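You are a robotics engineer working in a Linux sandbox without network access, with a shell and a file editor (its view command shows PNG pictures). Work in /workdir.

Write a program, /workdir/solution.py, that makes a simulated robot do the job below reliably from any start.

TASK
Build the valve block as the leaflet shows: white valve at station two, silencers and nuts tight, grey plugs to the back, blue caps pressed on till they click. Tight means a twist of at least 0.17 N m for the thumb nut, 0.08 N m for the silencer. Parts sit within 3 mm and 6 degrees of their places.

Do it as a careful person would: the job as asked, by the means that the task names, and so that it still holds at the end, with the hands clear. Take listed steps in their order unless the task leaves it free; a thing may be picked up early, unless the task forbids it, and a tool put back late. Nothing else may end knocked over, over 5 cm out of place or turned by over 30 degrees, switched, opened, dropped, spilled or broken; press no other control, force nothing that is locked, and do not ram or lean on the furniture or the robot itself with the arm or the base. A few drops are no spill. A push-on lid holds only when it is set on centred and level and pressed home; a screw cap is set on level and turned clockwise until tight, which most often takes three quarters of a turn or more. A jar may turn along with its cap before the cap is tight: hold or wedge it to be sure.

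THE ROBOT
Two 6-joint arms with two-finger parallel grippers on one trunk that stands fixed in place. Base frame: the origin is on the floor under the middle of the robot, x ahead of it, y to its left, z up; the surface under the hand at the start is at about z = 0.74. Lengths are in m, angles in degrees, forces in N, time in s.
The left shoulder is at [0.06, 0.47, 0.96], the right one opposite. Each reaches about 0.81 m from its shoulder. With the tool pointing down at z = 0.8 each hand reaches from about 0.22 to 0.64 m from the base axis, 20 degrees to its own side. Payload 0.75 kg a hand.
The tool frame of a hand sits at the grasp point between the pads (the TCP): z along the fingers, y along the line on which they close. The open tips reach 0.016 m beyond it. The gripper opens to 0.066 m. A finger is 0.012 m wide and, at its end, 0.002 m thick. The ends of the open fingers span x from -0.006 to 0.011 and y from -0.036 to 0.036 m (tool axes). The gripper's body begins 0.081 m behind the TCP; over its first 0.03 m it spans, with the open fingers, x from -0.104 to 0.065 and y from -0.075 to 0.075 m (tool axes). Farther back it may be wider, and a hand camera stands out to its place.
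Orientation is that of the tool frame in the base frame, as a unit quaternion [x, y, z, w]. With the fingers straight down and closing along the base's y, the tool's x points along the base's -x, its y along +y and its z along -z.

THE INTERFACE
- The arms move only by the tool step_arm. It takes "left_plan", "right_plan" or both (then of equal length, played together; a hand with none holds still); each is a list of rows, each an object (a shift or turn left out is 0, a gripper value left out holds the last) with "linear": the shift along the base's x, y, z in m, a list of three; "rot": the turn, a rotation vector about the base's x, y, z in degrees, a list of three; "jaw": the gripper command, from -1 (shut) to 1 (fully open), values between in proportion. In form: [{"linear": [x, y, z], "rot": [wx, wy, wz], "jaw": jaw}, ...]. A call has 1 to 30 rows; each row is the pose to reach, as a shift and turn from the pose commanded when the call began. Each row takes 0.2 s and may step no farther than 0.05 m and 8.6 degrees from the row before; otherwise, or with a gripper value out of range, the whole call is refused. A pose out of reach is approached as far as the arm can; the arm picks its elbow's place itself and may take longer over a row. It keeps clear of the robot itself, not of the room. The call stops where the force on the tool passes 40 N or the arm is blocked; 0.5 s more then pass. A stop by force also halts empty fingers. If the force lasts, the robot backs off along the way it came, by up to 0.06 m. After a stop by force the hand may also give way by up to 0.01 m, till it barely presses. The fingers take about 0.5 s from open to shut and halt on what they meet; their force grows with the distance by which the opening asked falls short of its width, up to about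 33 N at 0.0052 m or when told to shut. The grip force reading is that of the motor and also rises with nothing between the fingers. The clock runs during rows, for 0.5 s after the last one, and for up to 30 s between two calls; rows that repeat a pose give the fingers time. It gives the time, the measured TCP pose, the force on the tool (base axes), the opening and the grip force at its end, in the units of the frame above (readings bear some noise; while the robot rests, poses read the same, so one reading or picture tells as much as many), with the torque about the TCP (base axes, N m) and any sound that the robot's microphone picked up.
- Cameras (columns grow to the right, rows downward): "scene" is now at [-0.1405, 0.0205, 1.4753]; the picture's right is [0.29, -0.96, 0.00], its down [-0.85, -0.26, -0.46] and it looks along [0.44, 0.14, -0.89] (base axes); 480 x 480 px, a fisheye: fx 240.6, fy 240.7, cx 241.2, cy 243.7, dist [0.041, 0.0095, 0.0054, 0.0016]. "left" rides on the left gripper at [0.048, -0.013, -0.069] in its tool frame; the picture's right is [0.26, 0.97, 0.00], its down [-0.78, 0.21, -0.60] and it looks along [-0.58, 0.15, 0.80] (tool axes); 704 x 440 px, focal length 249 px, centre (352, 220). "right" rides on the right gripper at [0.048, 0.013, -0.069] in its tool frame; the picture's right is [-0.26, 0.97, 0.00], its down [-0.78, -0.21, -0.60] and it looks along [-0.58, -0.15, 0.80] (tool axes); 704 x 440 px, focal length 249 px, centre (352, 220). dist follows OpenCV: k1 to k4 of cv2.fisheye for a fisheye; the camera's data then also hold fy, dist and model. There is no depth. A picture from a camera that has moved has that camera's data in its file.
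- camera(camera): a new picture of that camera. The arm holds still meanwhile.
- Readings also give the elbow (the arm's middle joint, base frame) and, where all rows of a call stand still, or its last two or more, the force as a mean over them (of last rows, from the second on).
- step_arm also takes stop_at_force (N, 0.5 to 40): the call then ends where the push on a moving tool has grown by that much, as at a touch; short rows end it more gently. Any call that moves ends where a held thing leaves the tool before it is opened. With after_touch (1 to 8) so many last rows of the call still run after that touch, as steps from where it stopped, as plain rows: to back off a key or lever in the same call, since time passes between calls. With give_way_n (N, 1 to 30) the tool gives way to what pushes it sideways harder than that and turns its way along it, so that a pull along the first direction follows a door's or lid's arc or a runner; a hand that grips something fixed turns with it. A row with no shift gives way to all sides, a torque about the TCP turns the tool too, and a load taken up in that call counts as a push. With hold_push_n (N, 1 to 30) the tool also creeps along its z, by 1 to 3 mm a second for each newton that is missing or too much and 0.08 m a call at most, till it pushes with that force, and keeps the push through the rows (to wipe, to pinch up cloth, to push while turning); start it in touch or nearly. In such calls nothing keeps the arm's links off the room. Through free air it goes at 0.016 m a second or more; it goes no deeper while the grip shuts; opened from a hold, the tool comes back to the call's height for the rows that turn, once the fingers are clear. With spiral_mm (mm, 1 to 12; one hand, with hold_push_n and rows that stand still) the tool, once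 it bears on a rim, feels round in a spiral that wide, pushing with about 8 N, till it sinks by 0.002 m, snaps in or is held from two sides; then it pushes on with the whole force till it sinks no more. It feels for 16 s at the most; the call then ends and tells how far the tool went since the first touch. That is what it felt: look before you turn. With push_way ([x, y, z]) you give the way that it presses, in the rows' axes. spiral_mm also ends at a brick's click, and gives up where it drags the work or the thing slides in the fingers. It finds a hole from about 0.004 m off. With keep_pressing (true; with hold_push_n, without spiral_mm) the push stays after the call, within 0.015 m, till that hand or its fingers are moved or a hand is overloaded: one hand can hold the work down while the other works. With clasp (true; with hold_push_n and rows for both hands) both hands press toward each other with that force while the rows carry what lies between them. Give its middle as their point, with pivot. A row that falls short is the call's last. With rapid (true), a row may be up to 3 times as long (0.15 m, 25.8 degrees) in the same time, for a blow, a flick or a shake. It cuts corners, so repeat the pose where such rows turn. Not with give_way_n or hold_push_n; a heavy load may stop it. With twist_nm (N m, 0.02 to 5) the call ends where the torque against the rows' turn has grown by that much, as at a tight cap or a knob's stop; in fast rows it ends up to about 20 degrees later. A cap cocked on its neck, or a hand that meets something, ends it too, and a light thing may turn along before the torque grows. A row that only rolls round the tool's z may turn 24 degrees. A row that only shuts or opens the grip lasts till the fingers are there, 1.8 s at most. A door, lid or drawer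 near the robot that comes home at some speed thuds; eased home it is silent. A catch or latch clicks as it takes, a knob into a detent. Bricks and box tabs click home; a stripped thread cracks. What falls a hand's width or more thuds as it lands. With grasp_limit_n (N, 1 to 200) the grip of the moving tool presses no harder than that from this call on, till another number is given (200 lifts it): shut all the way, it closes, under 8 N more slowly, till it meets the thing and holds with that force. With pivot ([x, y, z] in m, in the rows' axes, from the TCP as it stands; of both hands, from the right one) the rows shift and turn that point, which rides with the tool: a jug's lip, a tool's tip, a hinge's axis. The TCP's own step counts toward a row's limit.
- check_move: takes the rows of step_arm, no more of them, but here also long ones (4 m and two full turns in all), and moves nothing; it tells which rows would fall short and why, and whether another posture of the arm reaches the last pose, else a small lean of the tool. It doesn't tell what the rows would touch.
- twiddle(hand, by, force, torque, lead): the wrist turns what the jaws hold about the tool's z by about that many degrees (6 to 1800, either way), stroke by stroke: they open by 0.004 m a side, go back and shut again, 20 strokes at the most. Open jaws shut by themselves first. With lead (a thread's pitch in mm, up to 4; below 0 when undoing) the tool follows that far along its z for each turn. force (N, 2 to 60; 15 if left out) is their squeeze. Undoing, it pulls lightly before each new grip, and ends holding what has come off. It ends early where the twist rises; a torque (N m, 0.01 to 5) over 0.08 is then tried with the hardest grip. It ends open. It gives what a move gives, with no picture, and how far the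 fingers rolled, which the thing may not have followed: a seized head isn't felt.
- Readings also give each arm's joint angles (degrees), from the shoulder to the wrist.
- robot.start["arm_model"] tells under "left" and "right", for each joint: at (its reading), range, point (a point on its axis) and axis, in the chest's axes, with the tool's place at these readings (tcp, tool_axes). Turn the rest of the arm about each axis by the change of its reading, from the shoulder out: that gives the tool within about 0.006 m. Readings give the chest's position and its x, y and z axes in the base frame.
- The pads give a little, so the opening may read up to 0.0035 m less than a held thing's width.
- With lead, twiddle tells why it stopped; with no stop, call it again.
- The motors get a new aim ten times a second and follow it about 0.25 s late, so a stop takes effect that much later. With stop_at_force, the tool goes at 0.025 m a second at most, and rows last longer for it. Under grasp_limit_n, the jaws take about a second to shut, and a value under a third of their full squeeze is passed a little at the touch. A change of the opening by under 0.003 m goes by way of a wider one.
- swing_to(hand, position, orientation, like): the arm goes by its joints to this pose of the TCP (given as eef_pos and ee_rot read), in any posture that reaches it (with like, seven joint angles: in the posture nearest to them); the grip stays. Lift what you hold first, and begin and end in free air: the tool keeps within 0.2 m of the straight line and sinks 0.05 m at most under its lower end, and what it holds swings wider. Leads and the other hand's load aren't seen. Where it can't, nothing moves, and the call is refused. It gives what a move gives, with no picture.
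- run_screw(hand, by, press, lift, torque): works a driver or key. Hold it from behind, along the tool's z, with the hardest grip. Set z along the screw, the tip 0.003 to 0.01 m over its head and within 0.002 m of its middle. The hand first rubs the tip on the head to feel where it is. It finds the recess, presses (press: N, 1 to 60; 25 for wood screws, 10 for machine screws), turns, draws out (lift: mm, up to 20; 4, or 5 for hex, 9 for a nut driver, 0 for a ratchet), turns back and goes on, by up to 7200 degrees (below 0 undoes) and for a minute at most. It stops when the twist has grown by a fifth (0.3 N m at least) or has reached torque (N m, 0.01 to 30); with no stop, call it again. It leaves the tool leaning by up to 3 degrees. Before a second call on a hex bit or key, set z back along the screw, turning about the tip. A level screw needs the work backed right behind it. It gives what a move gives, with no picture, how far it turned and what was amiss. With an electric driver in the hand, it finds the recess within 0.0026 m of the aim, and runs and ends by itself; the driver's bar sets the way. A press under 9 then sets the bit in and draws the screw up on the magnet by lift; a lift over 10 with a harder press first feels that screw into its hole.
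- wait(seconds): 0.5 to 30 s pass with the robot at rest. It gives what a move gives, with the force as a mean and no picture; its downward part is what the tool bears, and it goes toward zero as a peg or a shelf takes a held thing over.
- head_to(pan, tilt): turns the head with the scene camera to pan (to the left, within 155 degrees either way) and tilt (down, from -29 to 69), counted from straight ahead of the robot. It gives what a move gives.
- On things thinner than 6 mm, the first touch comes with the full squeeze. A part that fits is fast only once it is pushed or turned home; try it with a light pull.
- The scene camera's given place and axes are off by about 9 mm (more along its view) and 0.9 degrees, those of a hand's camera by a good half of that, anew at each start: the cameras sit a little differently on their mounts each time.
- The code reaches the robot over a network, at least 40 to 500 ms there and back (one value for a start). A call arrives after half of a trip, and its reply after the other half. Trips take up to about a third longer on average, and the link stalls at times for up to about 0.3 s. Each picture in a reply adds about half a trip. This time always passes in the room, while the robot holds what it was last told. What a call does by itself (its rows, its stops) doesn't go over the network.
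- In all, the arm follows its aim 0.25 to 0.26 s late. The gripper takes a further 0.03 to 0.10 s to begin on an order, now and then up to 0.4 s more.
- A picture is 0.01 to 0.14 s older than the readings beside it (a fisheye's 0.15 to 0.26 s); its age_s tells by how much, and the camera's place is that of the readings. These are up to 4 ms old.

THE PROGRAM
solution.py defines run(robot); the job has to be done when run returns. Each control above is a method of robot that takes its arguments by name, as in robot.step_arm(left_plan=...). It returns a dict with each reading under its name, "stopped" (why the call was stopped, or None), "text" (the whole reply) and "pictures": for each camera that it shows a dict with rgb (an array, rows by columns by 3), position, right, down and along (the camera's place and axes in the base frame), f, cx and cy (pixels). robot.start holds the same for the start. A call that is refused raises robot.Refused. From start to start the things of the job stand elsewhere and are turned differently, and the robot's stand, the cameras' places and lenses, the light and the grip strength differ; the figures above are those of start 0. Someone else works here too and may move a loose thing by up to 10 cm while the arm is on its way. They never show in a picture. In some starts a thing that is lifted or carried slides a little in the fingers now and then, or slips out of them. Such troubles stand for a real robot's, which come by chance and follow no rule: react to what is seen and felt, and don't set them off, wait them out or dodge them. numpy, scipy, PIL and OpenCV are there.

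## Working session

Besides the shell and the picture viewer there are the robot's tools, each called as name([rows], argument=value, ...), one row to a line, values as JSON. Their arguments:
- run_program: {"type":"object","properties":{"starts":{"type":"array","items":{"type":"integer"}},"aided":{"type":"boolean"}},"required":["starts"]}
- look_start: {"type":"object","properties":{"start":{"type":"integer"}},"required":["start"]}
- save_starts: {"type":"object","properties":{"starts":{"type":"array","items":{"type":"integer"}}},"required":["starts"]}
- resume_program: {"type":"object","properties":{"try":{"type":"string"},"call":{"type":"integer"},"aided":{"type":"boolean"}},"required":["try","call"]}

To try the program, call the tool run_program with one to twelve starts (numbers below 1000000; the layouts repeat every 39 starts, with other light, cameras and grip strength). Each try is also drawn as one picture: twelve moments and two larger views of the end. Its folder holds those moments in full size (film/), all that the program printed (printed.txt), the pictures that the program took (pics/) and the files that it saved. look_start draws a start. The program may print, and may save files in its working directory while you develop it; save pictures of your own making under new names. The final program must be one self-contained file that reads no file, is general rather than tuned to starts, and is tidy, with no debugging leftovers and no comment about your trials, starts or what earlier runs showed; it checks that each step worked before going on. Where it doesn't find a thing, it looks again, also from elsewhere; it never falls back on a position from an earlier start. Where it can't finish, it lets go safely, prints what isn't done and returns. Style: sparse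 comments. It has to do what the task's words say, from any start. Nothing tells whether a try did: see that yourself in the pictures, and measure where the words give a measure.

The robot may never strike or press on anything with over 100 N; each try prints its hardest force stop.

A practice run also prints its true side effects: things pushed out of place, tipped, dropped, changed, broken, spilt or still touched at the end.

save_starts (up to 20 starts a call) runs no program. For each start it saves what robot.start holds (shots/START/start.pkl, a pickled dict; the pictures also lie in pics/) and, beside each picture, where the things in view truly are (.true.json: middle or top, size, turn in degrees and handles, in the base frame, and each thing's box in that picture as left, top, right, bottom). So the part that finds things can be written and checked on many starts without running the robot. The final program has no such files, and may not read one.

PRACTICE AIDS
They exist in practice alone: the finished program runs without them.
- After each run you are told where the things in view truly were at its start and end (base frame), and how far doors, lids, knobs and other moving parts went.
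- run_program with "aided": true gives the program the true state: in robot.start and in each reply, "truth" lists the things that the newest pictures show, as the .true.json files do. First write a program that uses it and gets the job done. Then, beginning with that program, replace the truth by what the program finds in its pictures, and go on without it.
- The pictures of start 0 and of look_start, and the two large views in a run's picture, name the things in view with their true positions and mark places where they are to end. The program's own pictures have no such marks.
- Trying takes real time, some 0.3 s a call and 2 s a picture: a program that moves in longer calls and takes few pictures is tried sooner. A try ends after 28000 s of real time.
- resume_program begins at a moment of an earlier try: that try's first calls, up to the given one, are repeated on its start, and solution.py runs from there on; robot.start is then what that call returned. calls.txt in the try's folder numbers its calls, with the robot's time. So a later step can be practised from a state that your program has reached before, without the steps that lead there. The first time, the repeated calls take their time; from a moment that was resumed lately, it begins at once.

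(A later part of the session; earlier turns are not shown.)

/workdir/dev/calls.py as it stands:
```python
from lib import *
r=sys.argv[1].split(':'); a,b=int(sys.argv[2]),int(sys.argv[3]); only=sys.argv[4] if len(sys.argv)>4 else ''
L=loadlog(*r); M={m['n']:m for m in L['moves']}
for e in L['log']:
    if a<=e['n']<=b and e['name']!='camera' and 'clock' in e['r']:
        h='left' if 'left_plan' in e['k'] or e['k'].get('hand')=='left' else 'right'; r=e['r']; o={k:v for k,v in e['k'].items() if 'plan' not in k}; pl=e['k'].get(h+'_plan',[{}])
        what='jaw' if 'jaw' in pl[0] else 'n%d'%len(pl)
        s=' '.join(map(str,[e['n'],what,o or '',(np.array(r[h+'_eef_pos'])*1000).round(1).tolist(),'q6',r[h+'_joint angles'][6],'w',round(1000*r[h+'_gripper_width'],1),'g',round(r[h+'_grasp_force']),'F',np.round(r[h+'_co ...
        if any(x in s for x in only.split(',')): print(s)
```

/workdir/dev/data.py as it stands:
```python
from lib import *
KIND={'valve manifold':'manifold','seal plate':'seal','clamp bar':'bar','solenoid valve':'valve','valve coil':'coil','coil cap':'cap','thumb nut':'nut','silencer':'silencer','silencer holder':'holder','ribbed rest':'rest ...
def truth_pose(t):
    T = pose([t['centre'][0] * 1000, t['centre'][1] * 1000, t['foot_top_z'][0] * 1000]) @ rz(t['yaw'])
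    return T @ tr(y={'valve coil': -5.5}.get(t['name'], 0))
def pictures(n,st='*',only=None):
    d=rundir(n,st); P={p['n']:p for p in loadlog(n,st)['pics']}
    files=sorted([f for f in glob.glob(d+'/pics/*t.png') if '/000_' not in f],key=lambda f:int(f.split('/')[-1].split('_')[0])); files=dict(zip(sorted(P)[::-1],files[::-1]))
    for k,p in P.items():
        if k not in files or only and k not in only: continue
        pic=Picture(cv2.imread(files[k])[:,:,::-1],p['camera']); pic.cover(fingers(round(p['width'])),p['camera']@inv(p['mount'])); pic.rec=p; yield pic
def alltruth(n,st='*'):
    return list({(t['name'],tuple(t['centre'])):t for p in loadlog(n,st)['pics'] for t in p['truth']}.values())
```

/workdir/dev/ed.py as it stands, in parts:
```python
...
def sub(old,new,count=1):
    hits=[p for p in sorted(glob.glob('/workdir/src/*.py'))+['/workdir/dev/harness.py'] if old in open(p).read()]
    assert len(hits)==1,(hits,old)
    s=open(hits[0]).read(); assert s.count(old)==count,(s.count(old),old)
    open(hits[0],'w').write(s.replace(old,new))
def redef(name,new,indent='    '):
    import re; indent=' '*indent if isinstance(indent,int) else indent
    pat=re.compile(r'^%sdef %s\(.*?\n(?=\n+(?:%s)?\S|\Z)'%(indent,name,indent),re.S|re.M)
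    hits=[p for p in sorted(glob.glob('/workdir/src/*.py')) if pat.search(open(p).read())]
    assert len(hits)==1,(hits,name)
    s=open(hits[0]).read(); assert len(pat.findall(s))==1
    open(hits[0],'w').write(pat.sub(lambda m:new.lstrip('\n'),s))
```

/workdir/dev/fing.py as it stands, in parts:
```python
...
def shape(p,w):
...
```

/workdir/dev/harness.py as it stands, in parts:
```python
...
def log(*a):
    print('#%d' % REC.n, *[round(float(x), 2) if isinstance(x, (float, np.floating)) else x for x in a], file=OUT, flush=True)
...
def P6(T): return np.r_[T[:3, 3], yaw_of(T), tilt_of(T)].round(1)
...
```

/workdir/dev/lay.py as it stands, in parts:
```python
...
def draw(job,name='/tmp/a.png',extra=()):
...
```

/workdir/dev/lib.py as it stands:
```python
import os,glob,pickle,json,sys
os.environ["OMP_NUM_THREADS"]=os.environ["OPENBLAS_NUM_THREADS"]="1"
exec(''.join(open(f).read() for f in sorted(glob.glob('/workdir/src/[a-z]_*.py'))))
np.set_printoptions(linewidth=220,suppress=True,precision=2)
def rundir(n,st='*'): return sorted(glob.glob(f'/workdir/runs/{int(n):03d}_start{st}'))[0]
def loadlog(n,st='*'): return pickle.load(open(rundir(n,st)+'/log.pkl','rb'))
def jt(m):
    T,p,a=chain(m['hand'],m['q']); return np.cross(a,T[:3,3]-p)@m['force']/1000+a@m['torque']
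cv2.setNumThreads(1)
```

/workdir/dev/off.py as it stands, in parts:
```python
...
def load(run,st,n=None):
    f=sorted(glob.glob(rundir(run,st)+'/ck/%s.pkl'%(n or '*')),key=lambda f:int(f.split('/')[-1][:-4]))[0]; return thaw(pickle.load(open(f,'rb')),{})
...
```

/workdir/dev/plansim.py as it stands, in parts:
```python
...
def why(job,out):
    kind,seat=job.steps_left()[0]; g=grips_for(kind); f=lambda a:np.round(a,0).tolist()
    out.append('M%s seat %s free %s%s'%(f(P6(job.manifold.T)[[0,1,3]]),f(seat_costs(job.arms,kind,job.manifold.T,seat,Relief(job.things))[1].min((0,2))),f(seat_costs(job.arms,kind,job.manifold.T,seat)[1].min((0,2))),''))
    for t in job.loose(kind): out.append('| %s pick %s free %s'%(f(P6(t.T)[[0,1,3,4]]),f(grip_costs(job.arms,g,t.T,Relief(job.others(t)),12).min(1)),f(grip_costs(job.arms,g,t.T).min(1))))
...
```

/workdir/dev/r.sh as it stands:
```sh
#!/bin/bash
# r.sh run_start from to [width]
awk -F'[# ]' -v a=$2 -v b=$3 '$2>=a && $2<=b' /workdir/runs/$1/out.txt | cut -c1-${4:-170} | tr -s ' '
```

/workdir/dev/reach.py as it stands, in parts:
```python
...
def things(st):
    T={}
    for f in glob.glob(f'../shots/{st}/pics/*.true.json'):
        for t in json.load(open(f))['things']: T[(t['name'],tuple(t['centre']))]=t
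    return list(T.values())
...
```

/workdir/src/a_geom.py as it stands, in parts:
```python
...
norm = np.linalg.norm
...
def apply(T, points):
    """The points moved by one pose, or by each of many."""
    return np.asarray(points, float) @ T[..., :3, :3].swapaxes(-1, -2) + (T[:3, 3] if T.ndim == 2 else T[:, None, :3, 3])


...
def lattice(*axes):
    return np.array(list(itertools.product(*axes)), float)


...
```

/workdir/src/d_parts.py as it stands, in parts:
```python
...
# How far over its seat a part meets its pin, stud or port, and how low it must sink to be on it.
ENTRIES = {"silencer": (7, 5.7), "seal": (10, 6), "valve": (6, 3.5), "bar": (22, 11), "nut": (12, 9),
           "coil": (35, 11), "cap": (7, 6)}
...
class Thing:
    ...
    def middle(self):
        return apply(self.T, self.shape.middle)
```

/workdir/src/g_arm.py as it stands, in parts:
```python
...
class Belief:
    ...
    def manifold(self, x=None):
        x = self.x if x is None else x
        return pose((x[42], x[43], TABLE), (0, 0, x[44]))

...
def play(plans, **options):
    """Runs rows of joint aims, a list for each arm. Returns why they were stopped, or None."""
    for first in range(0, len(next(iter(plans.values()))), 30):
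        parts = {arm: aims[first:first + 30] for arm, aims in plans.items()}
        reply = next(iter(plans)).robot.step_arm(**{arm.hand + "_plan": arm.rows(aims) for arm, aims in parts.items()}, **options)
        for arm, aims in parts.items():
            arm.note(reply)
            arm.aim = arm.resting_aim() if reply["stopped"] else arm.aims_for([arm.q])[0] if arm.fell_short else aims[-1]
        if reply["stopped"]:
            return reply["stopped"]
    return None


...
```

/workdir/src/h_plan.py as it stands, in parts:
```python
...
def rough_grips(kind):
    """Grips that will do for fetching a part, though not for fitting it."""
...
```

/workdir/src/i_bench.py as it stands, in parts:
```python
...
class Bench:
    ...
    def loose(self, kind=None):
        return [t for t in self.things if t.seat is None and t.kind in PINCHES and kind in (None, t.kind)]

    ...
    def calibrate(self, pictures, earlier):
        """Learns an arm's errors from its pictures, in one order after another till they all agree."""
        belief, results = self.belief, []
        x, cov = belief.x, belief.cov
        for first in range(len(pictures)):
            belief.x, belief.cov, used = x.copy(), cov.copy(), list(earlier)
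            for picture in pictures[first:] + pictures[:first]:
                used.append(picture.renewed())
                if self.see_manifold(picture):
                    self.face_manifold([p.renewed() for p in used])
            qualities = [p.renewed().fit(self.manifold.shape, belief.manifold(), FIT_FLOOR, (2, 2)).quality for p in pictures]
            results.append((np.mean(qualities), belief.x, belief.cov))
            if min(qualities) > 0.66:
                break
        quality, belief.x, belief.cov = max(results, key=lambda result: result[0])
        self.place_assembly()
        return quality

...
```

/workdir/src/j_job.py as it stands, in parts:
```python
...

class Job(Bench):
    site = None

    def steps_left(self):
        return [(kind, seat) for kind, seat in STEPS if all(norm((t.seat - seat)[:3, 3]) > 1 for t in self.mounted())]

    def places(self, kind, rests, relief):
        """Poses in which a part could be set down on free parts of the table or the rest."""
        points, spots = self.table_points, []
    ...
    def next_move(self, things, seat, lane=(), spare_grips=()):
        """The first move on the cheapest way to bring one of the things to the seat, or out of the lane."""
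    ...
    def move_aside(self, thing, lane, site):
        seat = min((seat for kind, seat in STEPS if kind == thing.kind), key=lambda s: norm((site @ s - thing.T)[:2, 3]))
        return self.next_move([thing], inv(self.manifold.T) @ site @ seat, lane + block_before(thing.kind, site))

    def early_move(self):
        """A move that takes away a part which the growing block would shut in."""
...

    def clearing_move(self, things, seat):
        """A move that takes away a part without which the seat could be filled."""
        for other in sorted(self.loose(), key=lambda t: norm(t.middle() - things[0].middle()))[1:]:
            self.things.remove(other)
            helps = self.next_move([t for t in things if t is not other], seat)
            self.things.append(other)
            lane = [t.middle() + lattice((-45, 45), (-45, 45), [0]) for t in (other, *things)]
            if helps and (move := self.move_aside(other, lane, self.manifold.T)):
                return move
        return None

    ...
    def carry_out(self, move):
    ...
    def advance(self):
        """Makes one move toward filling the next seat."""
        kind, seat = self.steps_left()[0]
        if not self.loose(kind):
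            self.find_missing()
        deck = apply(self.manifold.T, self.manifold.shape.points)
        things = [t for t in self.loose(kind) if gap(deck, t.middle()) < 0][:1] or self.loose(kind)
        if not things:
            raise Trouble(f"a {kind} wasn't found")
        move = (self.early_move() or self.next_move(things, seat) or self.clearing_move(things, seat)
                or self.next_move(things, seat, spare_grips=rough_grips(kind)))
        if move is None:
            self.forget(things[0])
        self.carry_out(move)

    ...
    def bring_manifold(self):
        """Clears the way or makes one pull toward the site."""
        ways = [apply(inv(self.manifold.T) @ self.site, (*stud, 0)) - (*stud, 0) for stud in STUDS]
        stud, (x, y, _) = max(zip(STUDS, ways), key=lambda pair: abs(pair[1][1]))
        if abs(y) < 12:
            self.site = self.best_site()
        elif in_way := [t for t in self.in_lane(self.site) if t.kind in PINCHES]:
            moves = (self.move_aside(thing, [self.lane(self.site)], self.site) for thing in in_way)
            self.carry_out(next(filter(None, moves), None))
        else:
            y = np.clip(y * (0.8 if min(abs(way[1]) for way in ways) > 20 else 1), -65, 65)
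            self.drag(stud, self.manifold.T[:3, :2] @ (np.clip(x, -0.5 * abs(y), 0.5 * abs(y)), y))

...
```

```bash
cd /workdir/dev; ./r.sh 045_start129 278 335 140; ./r.sh 045_start129 440 520 140; ./r.sh 045_start126 495 570 140
```

```text
#278 SITS silencer 0.8 [ 0.1 -0.1 -0.1 0. 0.2] truth [-134.2 8.7 23. -150. 0. ]
#278 CK 522 cpu 139 mb 254
#278 MOVE silencer right w 16 [ 402. -340. 740. -0. 0.] lean 0 -> seat 134.0 lean 0 [ 48. 44. 72. -5. 64. -12.]
#282 locate True 0.89 [ 0.5 1.1 -1.3 0. -0.1 0. ]
#298 picked True 0.65 w 14.8 [ 0.4 0. 0.9 -0.2 0.1 0. ]
#301 held 0.71 [-2.1 -0.3 -1.8 -0.1 0.4 0.1]
#301 at [ -0.1 1. 22.5 -92.1 0.7] truth [-0.1 0.3 22. 42. 1. ] F [-0. -1. 4.]
#306 at [ -1.2 2.4 7. -92.1 0.9] truth [-1.2 2.3 7. 42. 1. ] F [-1. -1. 9.]
#309 at [ 0.4 1.7 22.9 -92.4 0.1] truth [ 0.9 1.4 23. 41. 0. ] F [1. 3. 3.]
#315 held 0.69 [ 0. 0. 0. 0.2 -1.7 -0. ]
#315 at [ -1.6 1.4 6.4 -92.5 1. ] truth [-1.1 1.3 6. 42. 1. ] F [-1. 1. 9.]
#318 at [ -0.1 1.1 21.5 -92.8 2. ] truth [-0.1 1.3 21. 42. 2. ] F [4. 1. 4.]
#325 at [ -0.1 2.3 7. -92.6 0.6] truth [-0.2 2.3 7. 42. 1. ] F [-0. -1. 11.]
#328 at [ -0.1 3.4 21.8 -91.8 0.3] truth [-0.2 3.3 22. 43. 1. ] F [2. 2. 4.]
#334 at [ -1.5 4.3 6.9 -91.9 0.9] truth [-1.2 4.3 7. 43. 1. ] F [-2. -3. 9.]
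#440 SITS seal 0.89 [ 0. -0.2 -0.5 0.1 0.5] truth [-1. -0. 30. -0. 0.]
#440 CK 749 cpu 153 mb 254
#440 MOVE valve left w 22 [ 516. 392. 739. -179. 0.] lean 0 -> seat -60.0 lean 0 [-49. 42. 75. 5. 62. -46.]
#445 locate True 0.6 [ 0. 0.2 1.1 0.1 -0.3 1.3]
#452 picked True 0.5 w 21.4 [-1.2 -0. 0.9 0.4 0.3 0. ]
#455 held 0.54 [ 2.9 -0.5 2. -0.5 5.9 -0.3]
#455 at [-1.8 -4.7 15.6 0.5 6. ] truth [-2. -0.2 13. -0. 4. ] F [-4. 3. 1.]
#462 at [1.8 1.5 8.6 0.4 0.9] truth [ 0.9 2.9 7. -1. 2. ] F [-2. 2. 9.]
#465 at [-1.1 1.7 20.7 0.6 0.7] truth [-2.2 3.8 19. -0. 2. ] F [ 1. -3. 3.]
#472 held 0.5 [ 0.1 -0. -0. -0.1 1.5 0.1]
#472 at [-0.5 -0.2 7.5 -0. 2.1] truth [-2.1 1.8 7. -1. 1. ] F [-2. 2. 11.]
#475 at [ 0.3 -1.6 22.1 -0.4 1.8] truth [-0.1 0.9 21. -1. 0. ] F [ 1. -2. 2.]
#481 held 0.49 [ 0. 0. -0. -0.1 0. 0. ]
#481 at [1.9 0.7 8.3 0.1 0.6] truth [ 0.9 1.9 7. -1. 2. ] F [-1. 1. 8.]
#484 held 0.48 [-0. 0. 0.1 0. -0.1 0. ]
#484 at [ 0.8 -0.3 22.6 -0.1 0.4] truth [-0.1 0.9 21. -1. 2. ] F [ 2. -2. 4.]
#489 held 0.5 [ 0.4 -0.1 0.2 -0.2 1.9 0.1]
#489 at [ 0.6 -2.1 7.7 -0.2 1.9] truth [-0.1 0.9 7. -1. 2. ] F [-2. 1. 10.]
#492 at [ 0.6 -2.4 21.7 -0.6 2.3] truth [-0.1 0.9 21. -1. 1. ] F [ 3. -3. 2.]
#498 held 0.56 [-0.6 0.1 1.1 0.2 -1.8 -0.3]
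#498 at [0.6 3.6 8.2 0.4 1.9] truth [-0.2 3.9 7. -0. 1. ] F [-7. 7. 11.]
#501 at [ 0.4 2.8 20.1 0.1 1.9] truth [-1.1 2.9 19. -1. 1. ] F [ 2. -2. 3.]
#508 at [ 0.1 -0. 1.6 -0.2 0.3] truth [-1.1 0.9 0. -1. 2. ] F [-5. 3. 8.]
#513 SITS valve 0.72 [ 0.4 -0.7 1.1 -0.5 0.1] truth [-60. -0.1 34. -1. 0. ]
#513 CK 853 cpu 168 mb 254
#513 MOVE white valve left w 22 [ 574. 255. 740. -100. 0.] lean 0 -> seat -20.0 lean 0 [-52. 48. 64. 5. 67. -49.]
#516 locate True 0.73 [-0.1 2.4 0.6 0.3 -0.1 1.1]
#495 SITS valve 0.71 [-0.3 0.5 0.4 -0.3 0.3] truth [60. 1. 34. 0. 0.]
#495 CK 822 cpu 171 mb 253
#495 no way bar
#495 no way bar
#495 no way bar
#495 no way bar
#495 no way bar
#495 no way bar
#495 no way bar
#495 no way bar
#495 no way bar
#495 no way bar
#495 no way bar
#495 MOVE bar right w 18 [ 531. -249. 755. 74. 0.] lean 37 -> [550. 0. 740. 90. 0.] lean 37 [ 36. 65. 48. 37. 45. 114.]
#500 locate True 0.76 [ 1.8 2.5 -4.1 0.2 -0.2 0.1]
#507 picked True 0.53 w 15.4 [-0.1 0. 0.6 0.6 2. 0. ]
#510 TROUBLE the bar doesn't sit right in the fingers
#510 held 0.04 [ 0. -0. 0. 0. 0. 0.]
#519 no way bar
#519 no way bar
#519 no way bar
#519 no way bar
#519 no way bar
#519 no way bar
#519 no way bar
#519 no way bar
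#519 no way bar
#519 no way bar
#519 no way bar
#519 MOVE bar left w 16 [550. 1. 740. 90. 0.] lean 38 -> [ 490. 500. 740. -150. 0.] lean 38 [ -10. 31. 124. 93. 28. -125.]
#525 locate False 0.62 [ 36.2 -9.8 0.7 -0.1 -0. -13.8]
#525 picked False 0.09 w 65.9 
#525 no way bar
#525 no way bar
#525 no way bar
#525 no way bar
#525 no way bar
#525 no way bar
#525 no way bar
#525 no way bar
#525 no way bar
#525 no way bar
#525 no way bar
#525 MOVE bar left w 19 [560. 37. 741. 76. 0.] lean 30 -> [490. 500. 740. 0. 0.] lean 30 [ 8. 54. 68. -9. 86. -14.]
#529 locate False 0.96 [-39.8 -0.7 0. 0.1 -0. -0.1]
#529 picked False 0.09 w 65.9 
#529 no way bar
#529 no way bar
#529 no way bar
#529 no way bar
#529 no way bar
#529 no way bar
#529 no way bar
#529 no way bar
#529 no way bar
#529 no way bar
#529 no way bar
#529 MOVE bar left w 19 [551. -2. 741. 76. 0.] lean 37 -> [490. 500. 740. 0. 0.] lean 37 [ 8. 60. 58. -10. 97. -14.]
#532 locate True 0.98 [ 0.1 0.1 -0.5 -0. -0.3 0. ]
#540 picked True 0.97 w 15.4 [-1.8 0. 0.6 -0.2 -0.9 0. ]
#543 TROUBLE the bar doesn't sit right in the fingers
#543 held 0.03 [0. 0. 0. 0. 0. 0.]
#554 MOVE bar left w 16 [489. 500. 740. 0. 0.] lean 0 -> seat 0.0 lean 0 [-50. 44. 66. -0. 69. 40.]
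#557 locate False 0.63 [-15.3 -7. 0.2 -0.1 0. 24.5]
#557 picked False 0.07 w 65.9 
#557 MOVE bar left w 16 [474. 492. 740. 25. 0.] lean 0 -> seat 0.0 lean 0 [-50. 44. 66. -0. 69. 40.]
#560 locate True 0.91 [13.1 -0.5 -0.1 0.1 0.6 -0. ]
#569 picked True 0.77 w 15.4 [ 0.4 0. -0.6 -0.2 0.4 0. ]
```

```bash
cd /workdir/dev; cat off.py lay.py; cat plansim.py
```

```text
from data import *
def thaw(o, memo):
    if id(o) in memo: return memo[id(o)]
    if isinstance(o, tuple):
        if o[0] == '@': return None if o[1]=='REC' else eval(o[1])
        x = [thaw(x, memo) for x in o[2]]; return tuple(x) if o[1] == 'tuple' else globals()[o[1]](*x)
    if isinstance(o, list): return [thaw(x, memo) for x in o]
    if isinstance(o, dict):
        if '@class' not in o: return {k: thaw(x, memo) for k, x in o.items()}
        c = globals()[o['@class']]; r = memo[id(o)] = c.__new__(c); r.__dict__.update({k: thaw(x, memo) for k, x in o.items() if k != '@class'}); return r
    return o
def load(run,st,n=None):
    f=sorted(glob.glob(rundir(run,st)+'/ck/%s.pkl'%(n or '*')),key=lambda f:int(f.split('/')[-1][:-4]))[0]; return thaw(pickle.load(open(f,'rb')),{})
def P6(T): return np.r_[T[:3, 3], yaw_of(T), tilt_of(T)].round(1)
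Thing.handled=0; Arm.sides=RUN_IN
from off import *
def draw(job,name='/tmp/a.png',extra=()):
    im=np.full((620,1200,3),255,np.uint8); px=lambda P:np.c_[600-P[:,1],820-P[:,0]].astype(np.int32)
    for p in px(job.table_points): im[p[1],p[0]]=(0,160,0)
    for h in HANDS:
        for r in (590,740): cv2.circle(im,tuple(px(SHOULDER[h][None])[0].tolist()),r,(220,220,220))
    col={'seal':(0,0,255),'cap':(255,0,0),'valve':(150,150,0),'silencer':(0,170,220),'coil':(0,0,0),'nut':(200,0,200)}
    for t in [*job.things,*extra]:
        for c in t.shape.corners: cv2.polylines(im,[cv2.convexHull(px(apply(t.T,c)))],True,col.get(t.kind,(130,130,130)))
    if name: cv2.imwrite(name,im)
    return im
from off import *
import time
def layout(s,rng):
    for d in sorted(glob.glob('/workdir/runs/*_start*'))[::-1]:
        run,st=d.split('/')[-1].split('_start')
        if int(run)>=27 and int(st)%39==s and st!='43' and os.path.isdir(d+'/ck') and min(int(f[:-4]) for f in os.listdir(d+'/ck'))<100: return load(run,st)
def why(job,out):
    kind,seat=job.steps_left()[0]; g=grips_for(kind); f=lambda a:np.round(a,0).tolist()
    out.append('M%s seat %s free %s%s'%(f(P6(job.manifold.T)[[0,1,3]]),f(seat_costs(job.arms,kind,job.manifold.T,seat,Relief(job.things))[1].min((0,2))),f(seat_costs(job.arms,kind,job.manifold.T,seat)[1].min((0,2))),''))
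    for t in job.loose(kind): out.append('| %s pick %s free %s'%(f(P6(t.T)[[0,1,3,4]]),f(grip_costs(job.arms,g,t.T,Relief(job.others(t)),12).min(1)),f(grip_costs(job.arms,g,t.T).min(1))))
def sim(s,seed,topple=0):
    rng=np.random.default_rng(s+1000*seed); job=layout(s,rng); out=[]
    if job is None: return
    job.last_loss=None
    if len(job.things)<22: return print(s,'incomplete')
    def carry(m):
        if m is None: out.append('NOWAY:'+job.steps_left()[0][0]+('(lane)' if job.site is not None else '')); why(job,out); raise StopIteration
        A=m.thing.T@m.grip.T; B=(m.place if m.seat is None else job.manifold.T@m.seat)@m.grip.T
        if rng.random()<topple:
            rests=KINDS[m.thing.kind].rests
            for _ in range(200):
                T=tr(*(m.thing.middle()[:2]+rng.normal(size=2)*40),TABLE)@rz(rng.uniform(0,360))@rests[rng.integers(len(rests))]
                if T[0,3]>job.table_points[:,0].min()-40 and Relief(job.others(m.thing)).room(apply(T,m.thing.shape.edges[:,:3])).min()>1: m.thing.T=T; out.append('!%s%s'%(m.thing.kind[:3],P6(T)[[0,1,4]].astype(int).tolist())); return
        la,lb=round(180-tilt_of(A)),round(180-tilt_of(B))
        if m.seat is None: m.thing.T=tr(*rng.normal(size=2)*2.5)@yawed(m.place[:3,3],rng.normal())@m.place; out.append('%s:%s%d>%d'%(m.thing.kind[:3],m.arm.hand[0],la,lb) if max(la,lb)>25 or m.thing.kind in('seal','bar') else m.thing.kind[:3])
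        else:
            m.thing.seat=m.seat; job.belief.x[42:]+=rng.normal(size=3)*[1,1,.3]; job.place_assembly()
            if lb>16 or m.thing.kind=='seal': out.append('%s=%s%d%s'%(m.thing.kind[:3],m.arm.hand[0],lb,'o'*int(abs(apply(m.grip.T,PAD)[0])>20)))
    def drag(stud,by): out.append('DRAG%d'%norm((job.site-job.manifold.T)[:2,3])); job.belief.x[42:]=np.r_[job.site[:2,3],yaw_of(job.site)]+rng.normal(size=3)*[5,7,2]; job.place_assembly(); job.site=job.best_site()
    job.carry_out,job.drag,job.forget=carry,drag,lambda t:None; t=time.time(); job.site=job.best_site(); m0=P6(job.manifold.T)[[0,1,3]].astype(int).tolist()
    try:
        while job.steps_left():
            job.advance() if job.site is None else job.bring_manifold()
            if len(out)>50: out.append('LOOP'); break
    except StopIteration: pass
    print(s,m0,'%ds'%(time.time()-t),' '.join(out),flush=True); return job
if len(sys.argv)>2:
    for s in eval(sys.argv[1]): sim(s,int(sys.argv[2]),float(sys.argv[3]) if len(sys.argv)>3 else 0)
```

```bash
cd /workdir/dev; timeout 200 python - <<'E'
from plansim import *
from lay import draw
job=load('045',126,495); out=[]; why(job,out); print(out); draw(job)
for t in job.things:
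    if t.seat is None: print(t.kind,P6(t.T),round(t.score,2))
E
```

```text
['M[422.0, 66.0, -90.0] seat [0.0, inf] free [0.0, 8.0]', '| [531.0, -249.0, 74.0, 0.0] pick [inf, 0.0] free [inf, 0.0]']
manifold [422.   65.6 740.  -90.4   0. ] 0.0
leaflet [792.2  40.5 740.  -83.1   0. ] 0.88
rest [ 573.9 -262.   740.1   73.7    0.1] 0.55
bar [ 530.9 -249.4  754.6   73.7    0.1] 0.96
holder [ 406.6 -171.2  739.2   90.2    0.1] 0.63
cap [297.9 201.4 739.9   0.    0. ] 0.9
cap [320.9  59.3 740.   30.2   0. ] 0.88
cap [309.7  -0.7 740.   30.2   0. ] 0.87
cap [337.  217.7 739.8   0.    0. ] 0.82
coil [ 444.9  397.   739.6 -158.     0.1] 0.79
coil [305.7 297.4 740.1  32.8   0.1] 0.67
coil [574.6 221.5 739.3 138.3   0. ] 0.66
coil [439.9 283.3 739.2 -11.9   0. ] 0.62
nut [ 469.5 -229.   740.   -29.9    0. ] 0.64
nut [280.3 101.1 739.8  -0.    0. ] 0.62
```

View /tmp/a.png

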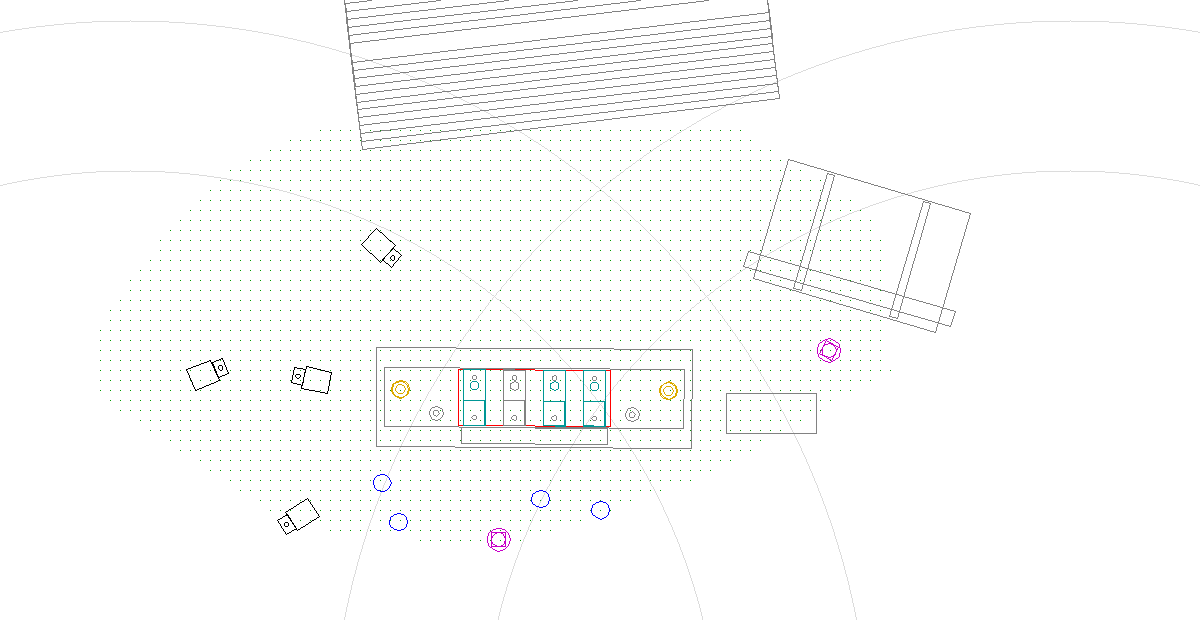

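```bash
cd /workdir/dev; cat mv.py; ./r.sh 045_start129 334 345 140; python - <<'E'
import pickle,numpy as np
np.set_printoptions(linewidth=220, suppress=True, precision=2)
L=pickle.load(open('/workdir/runs/045_start129/log.pkl','rb'))
R={c['n']:c['r'] for c in L['log']}
for m in L['moves']:
    if 300<=m['n']<=334: print(m['n'],len(m['aims']),'daim',m['aims'][-1]-m['aim0'],'dq',m['q']-m['q0'],np.array(R[m['n']]['right_eef_pos'])*1000,m['force'])
E
```

```text
from lib import *
L=loadlog(*sys.argv[1].split(':'))
for m in L['moves']:
    if int(sys.argv[2])<=m['n']<=int(sys.argv[3]):
        print(m['n'],m['force'],m['torque'],len(m['aims']),'daim',m['aims'][-1]-m['aim0'],'dq',m['q']-m['q0'],'lag',m['aims'][-1]-(m['q']-SAG*gravity(m['hand'],m['q'])))
#334 at [ -1.5 4.3 6.9 -91.9 0.9] truth [-1.2 4.3 7. 43. 1. ] F [-2. -3. 9.]
#337 at [ -1.2 3. 21.2 -91.3 0.4] truth [-1.2 3.3 21. 43. 0. ] F [2. 2. 4.]
300 30 daim [  25.1    25.96  -44.07    0.27   20.19 -152.22] dq [  24.88   24.56  -45.27    0.59   20.8  -152.6 ] [422.6 -94.9 823.7] [-0.4 -1.4  3.6]
302 2 daim [ 0.03  0.7   0.06  0.   -0.52  0.07] dq [ 0.19  0.24  0.33 -0.01 -0.52  0.23] [422.7 -94.3 818.8] [2.4 1.6 3.1]
303 2 daim [ 0.    0.57  0.   -0.14 -0.42  0.07] dq [ 0.02  0.98 -0.04  0.01 -0.03  0.  ] [421.1 -95.7 810.1] [-6.  -6.2  2.1]
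304 2 daim [ 0.    0.06  0.   -0.35 -0.51  0.17] dq [-0.01  0.09  0.02 -0.3  -0.58  0.1 ] [423.  -95.1 809.3] [0.2 0.6 2.4]
305 2 daim [ 0.    0.63  0.05 -0.02 -0.66  0.07] dq [ 0.01  0.12 -0.02  0.   -0.52  0.  ] [424.  -93.8 808.3] [-1.1 -1.2  8.8]
307 4 daim [-0.03 -4.   -1.83  0.07  2.87 -0.16] dq [ 0.13 -1.55 -0.47 -0.12  1.97  0.02] [424.9 -93.4 823.6] [-0.7 -0.7 -5.3]
308 8 daim [-0.28  2.52  0.92  0.91 -0.07 -0.1 ] dq [-0.48 -0.16  0.12  1.11  0.6  -0.4 ] [423.8 -95.9 824.2] [1.4 2.6 3.3]
310 2 daim [ 0.12  0.56  0.36 -0.05 -0.79  0.19] dq [ 0.24  0.27  0.6   0.09 -0.79  0.26] [422.7 -95.  817.4] [1.7 1.9 3.6]
311 2 daim [ 0.    0.5   0.04 -0.16 -0.49  0.07] dq [ 0.12  0.48  0.14 -0.39 -0.31  0.3 ] [422.2 -95.7 812.4] [2.1 0.5 2.7]
312 2 daim [ 0.    0.3   0.   -0.16 -0.47  0.06] dq [-0.02  0.46 -0.02 -0.01 -0.1   0.  ] [421.8 -96.4 808.3] [-5.1 -5.8  4.4]
313 2 daim [ 0.    0.    0.   -0.15 -0.46  0.05] dq [ 0.01  0.    0.03  0.   -0.57  0.  ] [422.9 -95.  808.1] [0.6 0.2 3.2]
314 2 daim [ 0.    0.59  0.13 -0.1  -0.73  0.05] dq [ 0.09  0.03  0.07 -0.2  -0.59  0.2 ] [423.8 -93.6 807.6] [-0.9  0.6  9.2]
316 4 daim [ 0.17 -4.13 -1.72 -0.11  2.94  0.21] dq [ 0.14 -1.4  -0.88 -0.2   2.53  0.34] [425.  -93.2 823.5] [-1.5 -2.2 -6. ]
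317 8 daim [-0.18  2.39  1.06  0.54 -0.08 -0.41] dq [-0.27 -0.06  0.22  0.61  0.2  -0.5 ] [424.1 -95.  822.8] [3.5 1.3 3.6]
319 7 daim [ 0.39 -1.31  2.94 -1.07 -3.53  0.93] dq [ 0.54 -1.64  3.21 -0.83 -3.19  0.71] [422.  -95.1 821.2] [1.8 1.1 3.6]
320 2 daim [ 0.    0.63  0.12 -0.21 -0.76  0.25] dq [ 0.01  0.63  0.09  0.   -0.82  0.  ] [422.4 -94.4 815.1] [3.  2.9 3.4]
321 2 daim [ 0.    0.35  0.13 -0.17 -0.46  0.22] dq [ 0.08  0.35  0.2  -0.81 -0.52  1.  ] [423.6 -95.6 811.2] [2.  0.9 2.4]
322 2 daim [ 0.05  0.11  0.1   0.   -0.27 -0.09] dq [ 0.    0.01  0.39  0.   -0.61  0.  ] [423.4 -95.6 809.3] [2.4 3.9 3.9]
323 2 daim [ 0.06  0.    0.    0.   -0.03 -0.11] dq [ 0.05  0.06  0.06 -0.01 -0.04  0.  ] [422.8 -95.6 808.5] [-0.9 -2.1  4. ]
324 2 daim [ 0.02  0.64  0.05  0.   -0.67 -0.06] dq [-0.01 -0.01 -0.   -0.   -0.2  -0.4 ] [423.3 -95.1 808.6] [-0.4 -1.3 10.6]
326 4 daim [-0.09 -4.39 -1.43 -0.45  2.56  0.14] dq [ 0.11 -1.42 -0.79 -0.22  2.47  0.07] [424.8 -95.3 823.8] [-1.6 -1.7 -5.9]
327 8 daim [-0.08  2.54  0.86  0.66 -0.23 -1.4 ] dq [-0.19  0.03  0.01  0.6  -0.06 -1.2 ] [424.6 -95.2 823.4] [2.2 2.3 3.5]
329 2 daim [ 0.13  0.54  0.32  0.   -0.68  0.2 ] dq [ 0.32  0.23  0.69  0.   -0.75  0.37] [423.  -94.4 816.7] [2.4 2.  3.1]
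330 2 daim [ 0.    0.48  0.   -0.21 -0.52  0.12] dq [ 0.    0.62  0.01  0.   -0.41  0.  ] [422.8 -94.5 811. ] [1.1 0.  3.3]
331 2 daim [ 0.    0.15  0.   -0.24 -0.33  0.12] dq [-0.02  0.12  0.02 -0.01 -0.1   0.  ] [422.9 -94.7 809.8] [-2.3 -2.6  3. ]
332 2 daim [ 0.    0.04  0.   -0.2  -0.26  0.09] dq [ 0.03  0.07 -0.02 -0.39 -0.3   0.2 ] [424.2 -94.5 809.4] [ 0.9 -0.4  3.9]
333 2 daim [ 0.    0.63  0.06  0.   -0.64  0.05] dq [ 0.    0.05  0.07 -0.1  -0.51  0.2 ] [425.2 -93.7 808.7] [-2.1 -3.3  9. ]
```

```bash
cd /workdir/dev; cp -r ../src ../src_bak8; cat ed.py; python - <<'E'
from ed import *
redef('clearing_move','''
    def clearing_move(self, thing, seat):
        """A move that takes away one of the parts without which the thing could be brought to the seat."""
        everything, in_way = self.things, []
        others = sorted(self.loose(), key=lambda t: -norm(t.middle() - thing.middle()))[:-1]
        self.things = self.others(*others)
        wanted = self.next_move([thing], seat)
        for other in others if wanted else []:
            self.things.append(other)
            if move := self.next_move([thing], seat):
                wanted = move
            else:
                in_way.append(self.things.pop())
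        self.things = everything
        lane = [t.middle() + lattice((-45, 45), (-45, 45), [0]) for t in (thing, *in_way)]
        if in_way and wanted.seat is None:
            lane.append(apply(wanted.place, 1.2 * thing.shape.points))
        return next(filter(None, (self.move_aside(other, lane, self.manifold.T) for other in in_way)), None)
''')
sub('''        move = (self.early_move() or self.next_move(things, seat) or self.clearing_move(things, seat)
                or self.next_move(things, seat, spare_grips=rough_grips(kind)))''','''        move = (self.early_move() or self.next_move(things, seat) or first(self.clearing_move(t, seat) for t in things)
                or self.next_move(things, seat, spare_grips=rough_grips(kind)))''')
sub('''        return next(filter(None, (self.move_aside(other, lane, self.manifold.T) for other in in_way)), None)''','''        return first(self.move_aside(other, lane, self.manifold.T) for other in in_way)''')
sub('''            moves = (self.move_aside(thing, [self.lane(self.site)], self.site) for thing in in_way)
            self.carry_out(next(filter(None, moves), None))''','''            self.carry_out(first(self.move_aside(thing, [self.lane(self.site)], self.site) for thing in in_way))''')
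sub('''class Job(Bench):''','''def first(moves):
    return next(filter(None, moves), None)


class Job(Bench):''')
sub('"bar": (22, 11)','"bar": (22, 4.5)')
sub('for first in range(0, len(next(iter(plans.values()))), 30):','for begin in range(0, len(next(iter(plans.values()))), 30):')
sub('aims[first:first + 30]','aims[begin:begin + 30]')
sub('''        for first in range(len(pictures)):''','''        for begin in range(len(pictures)):''')
sub('pictures[first:] + pictures[:first]','pictures[begin:] + pictures[:begin]')
E
grep -n "first" ../src/*.py
```

```text
import glob
def sub(old,new,count=1):
    hits=[p for p in sorted(glob.glob('/workdir/src/*.py'))+['/workdir/dev/harness.py'] if old in open(p).read()]
    assert len(hits)==1,(hits,old)
    s=open(hits[0]).read(); assert s.count(old)==count,(s.count(old),old)
    open(hits[0],'w').write(s.replace(old,new))
def redef(name,new,indent='    '):
    import re; indent=' '*indent if isinstance(indent,int) else indent
    pat=re.compile(r'^%sdef %s\(.*?\n(?=\n+(?:%s)?\S|\Z)'%(indent,name,indent),re.S|re.M)
    hits=[p for p in sorted(glob.glob('/workdir/src/*.py')) if pat.search(open(p).read())]
    assert len(hits)==1,(hits,name)
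    s=open(hits[0]).read(); assert len(pat.findall(s))==1
    open(hits[0],'w').write(pat.sub(lambda m:new.lstrip('\n'),s))
../src/j_job.py:9:def first(moves):
../src/j_job.py:36:        """The first move on the cheapest way to bring one of the things to the seat, or out of the lane."""
../src/j_job.py:90:        return first(self.move_aside(other, lane, self.manifold.T) for other in in_way)
../src/j_job.py:310:        move = (self.early_move() or self.next_move(things, seat) or first(self.clearing_move(t, seat) for t in things)
../src/j_job.py:385:            self.carry_out(first(self.move_aside(thing, [self.lane(self.site)], self.site) for thing in in_way))
```

```bash
cd /workdir/dev; cat data.py | head -20; timeout 500 python - <<'E'
from plansim import *
from lay import draw
job=load('045',126,495)
for i in range(6):
    kind,seat=job.steps_left()[0]; things=job.loose(kind); t=time.time()
    m=job.next_move(things, seat) or first(job.clearing_move(t, seat) for t in things)
    print(m.thing.kind,P6(m.thing.T),m.arm.hand,None if m.place is None else P6(m.place),round(time.time()-t))
    if m.place is None: break
    m.thing.T=m.place
E
```

```text
from lib import *
KIND={'valve manifold':'manifold','seal plate':'seal','clamp bar':'bar','solenoid valve':'valve','valve coil':'coil','coil cap':'cap','thumb nut':'nut','silencer':'silencer','silencer holder':'holder','ribbed rest':'rest','leaflet':'leaflet'}
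def truth_pose(t):
    T = pose([t['centre'][0] * 1000, t['centre'][1] * 1000, t['foot_top_z'][0] * 1000]) @ rz(t['yaw'])
    return T @ tr(y={'valve coil': -5.5}.get(t['name'], 0))
def pictures(n,st='*',only=None):
    d=rundir(n,st); P={p['n']:p for p in loadlog(n,st)['pics']}
    files=sorted([f for f in glob.glob(d+'/pics/*t.png') if '/000_' not in f],key=lambda f:int(f.split('/')[-1].split('_')[0])); files=dict(zip(sorted(P)[::-1],files[::-1]))
    for k,p in P.items():
        if k not in files or only and k not in only: continue
        pic=Picture(cv2.imread(files[k])[:,:,::-1],p['camera']); pic.cover(fingers(round(p['width'])),p['camera']@inv(p['mount'])); pic.rec=p; yield pic
def alltruth(n,st='*'):
    return list({(t['name'],tuple(t['centre'])):t for p in loadlog(n,st)['pics'] for t in p['truth']}.values())
cap [320.9  59.3 740.   30.2   0. ] left [530. 450. 740. 120.   0.] 5
cap [309.7  -0.7 740.   30.2   0. ] left [460. 470. 740.  90.   0.] 5
bar [ 530.9 -249.4  754.6   73.7    0.1] right [320.  60. 740.  90.   0.] 0
bar [320.  60. 740.  90.   0.] left None 0
```

```bash
cd /workdir/dev; export OMP_NUM_THREADS=1 OPENBLAS_NUM_THREADS=1; (timeout 570 python plansim.py "range(0,20)" 7 0.06 > /tmp/p1.txt 2>&1 &) ; timeout 570 python plansim.py "range(20,39)" 7 0.06 > /tmp/p2.txt 2>&1; cat /tmp/p1.txt /tmp/p2.txt | cut -c1-330
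```

```text
0 [516, 11, -101] 109s whi cap nut DRAG93 sil sil sil:r47>45 sea=r15 nut !nut[318, -124, 180] nut nut nut:r37>52 nut:r52>37 !coi[288, 184, 0]
1 [536, -31, -112] 38s cap coi nut DRAG114 sil sea=r8 val:l30>30 val=l23 nut coi cap
2 [426, -30, -93] 26s sil sea=r8 val val coi=l38 cap=r23
3 [526, 33, -94] 118s cap cap !nut[396, -53, 180] nut DRAG93 sil sil sil:r47>45 sea=r15 whi=l30 !val[582, 431, 0] val=l23 nut nut nut:l37>52 nut:l52>37 coi=l23 coi cap=l22
4 [496, -60, -87] 63s cap cap cap cap DRAG52 sil sea=r8 val=l22 val:l37>38 nut !coi[428, 276, 90] coi=r22 coi coi:l45>45
5 [480, -32, -88] 114s sil sea=r15 whi=l22 !val[567, 199, 0] val val nut !nut[334, -246, 180] nut nut:r37>52 nut:r52>37 !coi[405, 199, 90] coi=l30 coi !coi[291, -77, 90] coi coi=r37 coi:r45>45
6 [559, 8, -100] 46s cap cap cap coi coi nut DRAG135 sil sea=r15
20 [500, -89, -87] 112s sil:r47>45 cap cap cap DRAG73 !sil[318, -340, 180] sil sil:r37>50 sil:r40>52 sea=r0 !val[414, 218, 90] whi=l30 val val:l45>45 nut coi=l22 coi=r23 coi !coi[348, 30, 90] coi=r30 coi coi:l52>37
21 incomplete
22 [472, -189, -87] 220s sil:r39>52 !sil[383, -547, 180] sil:r37>50 !sil[371, -461, 0] sea=r0 val whi:r45>45 !val[609, 52, 90] val val:l37>52 !coi[392, 284, 0] coi !coi[331, -43, 0] coi=r22
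23 incomplete
24 [497, -32, -67] 41s cap nut DRAG73 sil sea=r8 !val[473, 296, 90] val val:l52>37 coi coi
25 [515, 68, -81] 32s cap cap nut nut DRAG110 sil sea=r15 val !cap[324, 34, 0]
26 [468, -136, -85] 55s nut DRAG52 sil:r39>52 sea=r0 val whi val val nut coi coi=r23 coi coi
27 [496, 25, -89] 104s cap coi DRAG52 sil sil sil:r47>45 sea=r15 !val[367, 367, 90] !val[502, 406, 90] val val=l37 val:l37>52 nut !coi[363, 177, 90] coi:l37>52 coi:l37>37
```

```bash
cd /workdir/dev; cat slips.py; python - <<'E'
import pickle,glob,numpy as np
for d in sorted(glob.glob('/workdir/runs/0[34]*/log.pkl')):
    if int(d.split('/')[-2][:3])<38: continue
    L=pickle.load(open(d,'rb')); R={c['n']:c['r'] for c in L['log']}; ms=L['moves']
    for i,m in enumerate(ms):
        if m['stopped'] and 'left the tool' in m['stopped']:
            j=i
            while j>0 and ms[j-1]['held']: j-=1
            print(d.split('/')[-2],m['n'],m['held'],m['stopped'][8:18],'of',len(m['aims']),'calls since pick',i-j,'t',round(R[m['n']]['clock']-R[ms[j]['n']-1].get('clock',0),1),np.round(np.array(R[m['n']][m['hand']+'_eef_pos'])*1000))
E
```

```text
from lib import *
for d in sorted(glob.glob('/workdir/runs/%s*'%(sys.argv[1] if len(sys.argv)>1 else ''))):
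    try: L=pickle.load(open(d+'/log.pkl','rb')); L=L['log'] if isinstance(L,dict) else L
    except Exception: continue
    shut={}
    for e in L:
        if not isinstance(e,dict) or 'r' not in e or 'clock' not in e['r']: continue
        r=e['r']
        for h in HANDS:
            pl=e['k'].get(h+'_plan')
            if pl and pl[-1].get('jaw')==-1: shut[h]=r
            if pl and r['stopped'] and 'left the tool' in r['stopped'] and h in shut:
                s=shut[h]; print(d.split('/')[-1],e['n'],'w',s[h+'_gripper_width'],'dt %.1f'%(r['clock']-s['clock']),(1000*(np.array(r[h+'_eef_pos'])-s[h+'_eef_pos'])).round(),r.get('heard'))
038_start14 167 None in row 11  of 11 calls since pick 0 t 2.8 [513. 172. 812.]
038_start8 726 None in row 1 ( of 19 calls since pick 1 t 2.8 [ 242. -169.  802.]
041_start24 200 silencer in row 8 ( of 37 calls since pick 1 t 4.6 [299.  37. 900.]
041_start24 558 None in row 1 ( of 22 calls since pick 1 t 3.4 [270.  51. 816.]
041_start24 639 None in row 1 ( of 16 calls since pick 1 t 3.2 [ 265. -101.  820.]
041_start24 1117 None in row 1 ( of 17 calls since pick 1 t 3.4 [266.  -3. 810.]
041_start25 928 nut in row 1 ( of 48 calls since pick 13 t 33.8 [385. 159. 870.]
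041_start25 957 nut in row 5 ( of 5 calls since pick 0 t 2.0 [385. 156. 885.]
041_start25 978 nut in row 5 ( of 5 calls since pick 0 t 2.0 [384. 158. 886.]
041_start25 995 nut in row 5 ( of 5 calls since pick 0 t 2.0 [384. 157. 883.]
041_start25 1013 nut in row 5 ( of 5 calls since pick 0 t 2.0 [385. 157. 885.]
041_start25 1036 nut in row 5 ( of 5 calls since pick 0 t 2.0 [383. 158. 883.]
041_start25 1053 nut in row 5 ( of 5 calls since pick 0 t 1.9 [382. 159. 884.]
041_start25 1071 nut in row 5 ( of 5 calls since pick 0 t 2.0 [381. 158. 882.]
041_start25 1088 nut in row 5 ( of 5 calls since pick 0 t 1.9 [382. 159. 881.]
041_start33 76 coil in row 12  of 19 calls since pick 1 t 5.2 [438. 261. 813.]
041_start33 906 None in row 1 ( of 21 calls since pick 1 t 3.0 [576. 249. 813.]
042_start53 144 coil in row 5 ( of 5 calls since pick 0 t 2.6 [353.  32. 811.]
043_start37 448 seal in row 24  of 35 calls since pick 1 t 7.3 [ 470. -103.  872.]
043_start37 1019 coil in row 5 ( of 5 calls since pick 0 t 2.2 [617. 201. 809.]
043_start47 264 seal in row 19  of 26 calls since pick 1 t 6.2 [414. -47. 869.]
043_start53 660 seal in row 26  of 26 calls since pick 1 t 8.2 [417.   3. 805.]
043_start55 408 valve in row 24  of 28 calls since pick 1 t 7.8 [403. -45. 874.]
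043_start56 870 nut in row 3 ( of 3 calls since pick 10 t 26.2 [446. -47. 857.]
045_start118 614 nut in row 1 ( of 4 calls since pick 13 t 31.2 [412. 100. 857.]
045_start119 479 nut in row 4 ( of 4 calls since pick 12 t 31.9 [410.  61. 872.]
045_start124 443 seal in row 13  of 25 calls since pick 1 t 5.2 [ 482. -221.  873.]
045_start127 908 coil in row 11  of 23 calls since pick 1 t 5.1 [334.  24. 886.]
```

```bash
cd /workdir/dev; ./r.sh 045_start118 590 645 150; python calls.py 045:118 605 616; ./r.sh 045_start119 465 484 150; python calls.py 045:119 472 480
```

```text
#591 locate True 0.78 [ 1.1 -2.2 1.2 -0. 0. 0. ]
#598 picked True 0.71 w 22.9 [ 0.9 -0. 0.2 -0.1 0.1 -0. ]
#601 held 0.78 [-1.1 -0.1 0.3 -0. 1.6 0. ]
#601 at [ 0. 1. 26.6 -119.2 1.8] truth None F [ 1. -1. 3.]
#609 held 0.84 [-1.1 0.2 -0.5 0.2 0.3 -0. ]
#609 at [ -0.2 -0.1 4.9 -119.4 0.6] truth None F [ 0. -2. 17.]
#614 >> step_arm ['stopped in row 1 (left hand): the held thing left the tool']
#617 TROUBLE the nut doesn't sit right in the fingers
#617 held 0.24 [0. 0. 0. 0. 0. 0.]
#629 found nut 0.73 [403. 104. 824. 75. 0.]
#629 SITE [410.2 4.9 740. -95.5 0. ]
#629 MOVE nut left w 24 [403. 104. 824. 75. 0.] lean 0 -> seat -98.0 lean 0 [-47. 38. 76. 0. 65. -9.]
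#632 locate True 0.68 [-0.1 0.5 1.1 -0.1 -0. -0. ]
#639 picked True 0.66 w 23.0 [ 0.2 0. -0.8 -0.1 -0.2 -0. ]
605 n2  [409.1 99.1 854.5] q6 160.0 w 22.9 g 26 F [0 1 2] Tz 0.04 
606 n2  [409.5 99.2 850.8] q6 160.0 w 22.9 g 26 F [1 -3 3] Tz 0.04 
607 n2  [409.6 99.6 846.6] q6 160.0 w 22.9 g 26 F [2 -2 12] Tz 0.06 
608 n2  [410.1 99.2 845.4] q6 160.0 w 22.8 g 26 F [0 -2 17] Tz -0.01 
610 n2  [409.8 99.3 845.5] q6 160.0 w 22.8 g 26 F [-9 9 0] Tz -0.03 
611 n15 {'twist_nm': 0.08} [410.2 99.9 844.2] q6 -164.9 w 22.8 g 26 F [-5 5 -1] Tz 0.05 
612 n3  [410.0 100.0 848.4] q6 -165.0 w 22.8 g 26 F [-9 8 -17] Tz 0.01 
613 n3  [410.2 99.0 856.4] q6 -165.1 w 13.0 g 0 F [-2 0 -4] Tz 0.07 
614 n4  [412.2 100.2 856.8] q6 -165.1 w 0.0 g 20 F [-3 4 -1] Tz -0.04 ft hand): the held thing left 
615 n30  [408.5 100.6 876.5] q6 47.5 w 0.0 g 21 F [7 -8 -2] Tz -0.05 
616 n20  [407.4 100.7 864.8] q6 160.0 w 0.0 g 20 F [2 -2 3] Tz 0.03 
#467 at [ 2.3 0.8 27.7 -62.9 0.4] truth [ 2.1 0.9 27. -91. 0. ] F [-1. 2. 2.]
#474 at [ -0.7 -0.3 4.8 -62.9 0.5] truth [ 0.2 -0.3 5. -90. 0. ] F [ 4. -6. 15.]
#479 >> step_arm ['stopped in row 4 (left hand): the held thing left the tool']
#482 TROUBLE the nut doesn't sit right in the fingers
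#482 held 0.21 [-0. -0. -0. 0. 0. 0.]
472 n2  [410.8 62.0 845.0] q6 159.8 w 22.6 g 26 F [4 -4 11] Tz 0.04 
473 n2  [411.1 61.8 843.7] q6 159.8 w 22.6 g 26 F [4 -6 15] Tz 0.03 
475 n2  [410.6 62.1 844.1] q6 159.8 w 22.6 g 26 F [-8 9 -2] Tz 0.0 
476 n15 {'twist_nm': 0.08} [411.0 61.8 843.7] q6 -164.2 w 22.6 g 26 F [2 -2 1] Tz 0.06 
477 n3  [409.9 62.2 847.9] q6 -164.7 w 22.6 g 26 F [-9 10 -17] Tz -0.1 
478 n3  [409.4 62.6 851.0] q6 -164.9 w 22.6 g 26 F [-7 8 -16] Tz -0.09 
479 n4  [410.3 61.3 872.5] q6 -164.7 w 0.0 g 19 F [5 -6 2] Tz -0.03 ft hand): the held thing left 
480 n30  [405.9 65.0 877.6] q6 63.8 w 0.0 g 19 F [3 -3 -3] Tz -0.02 
```

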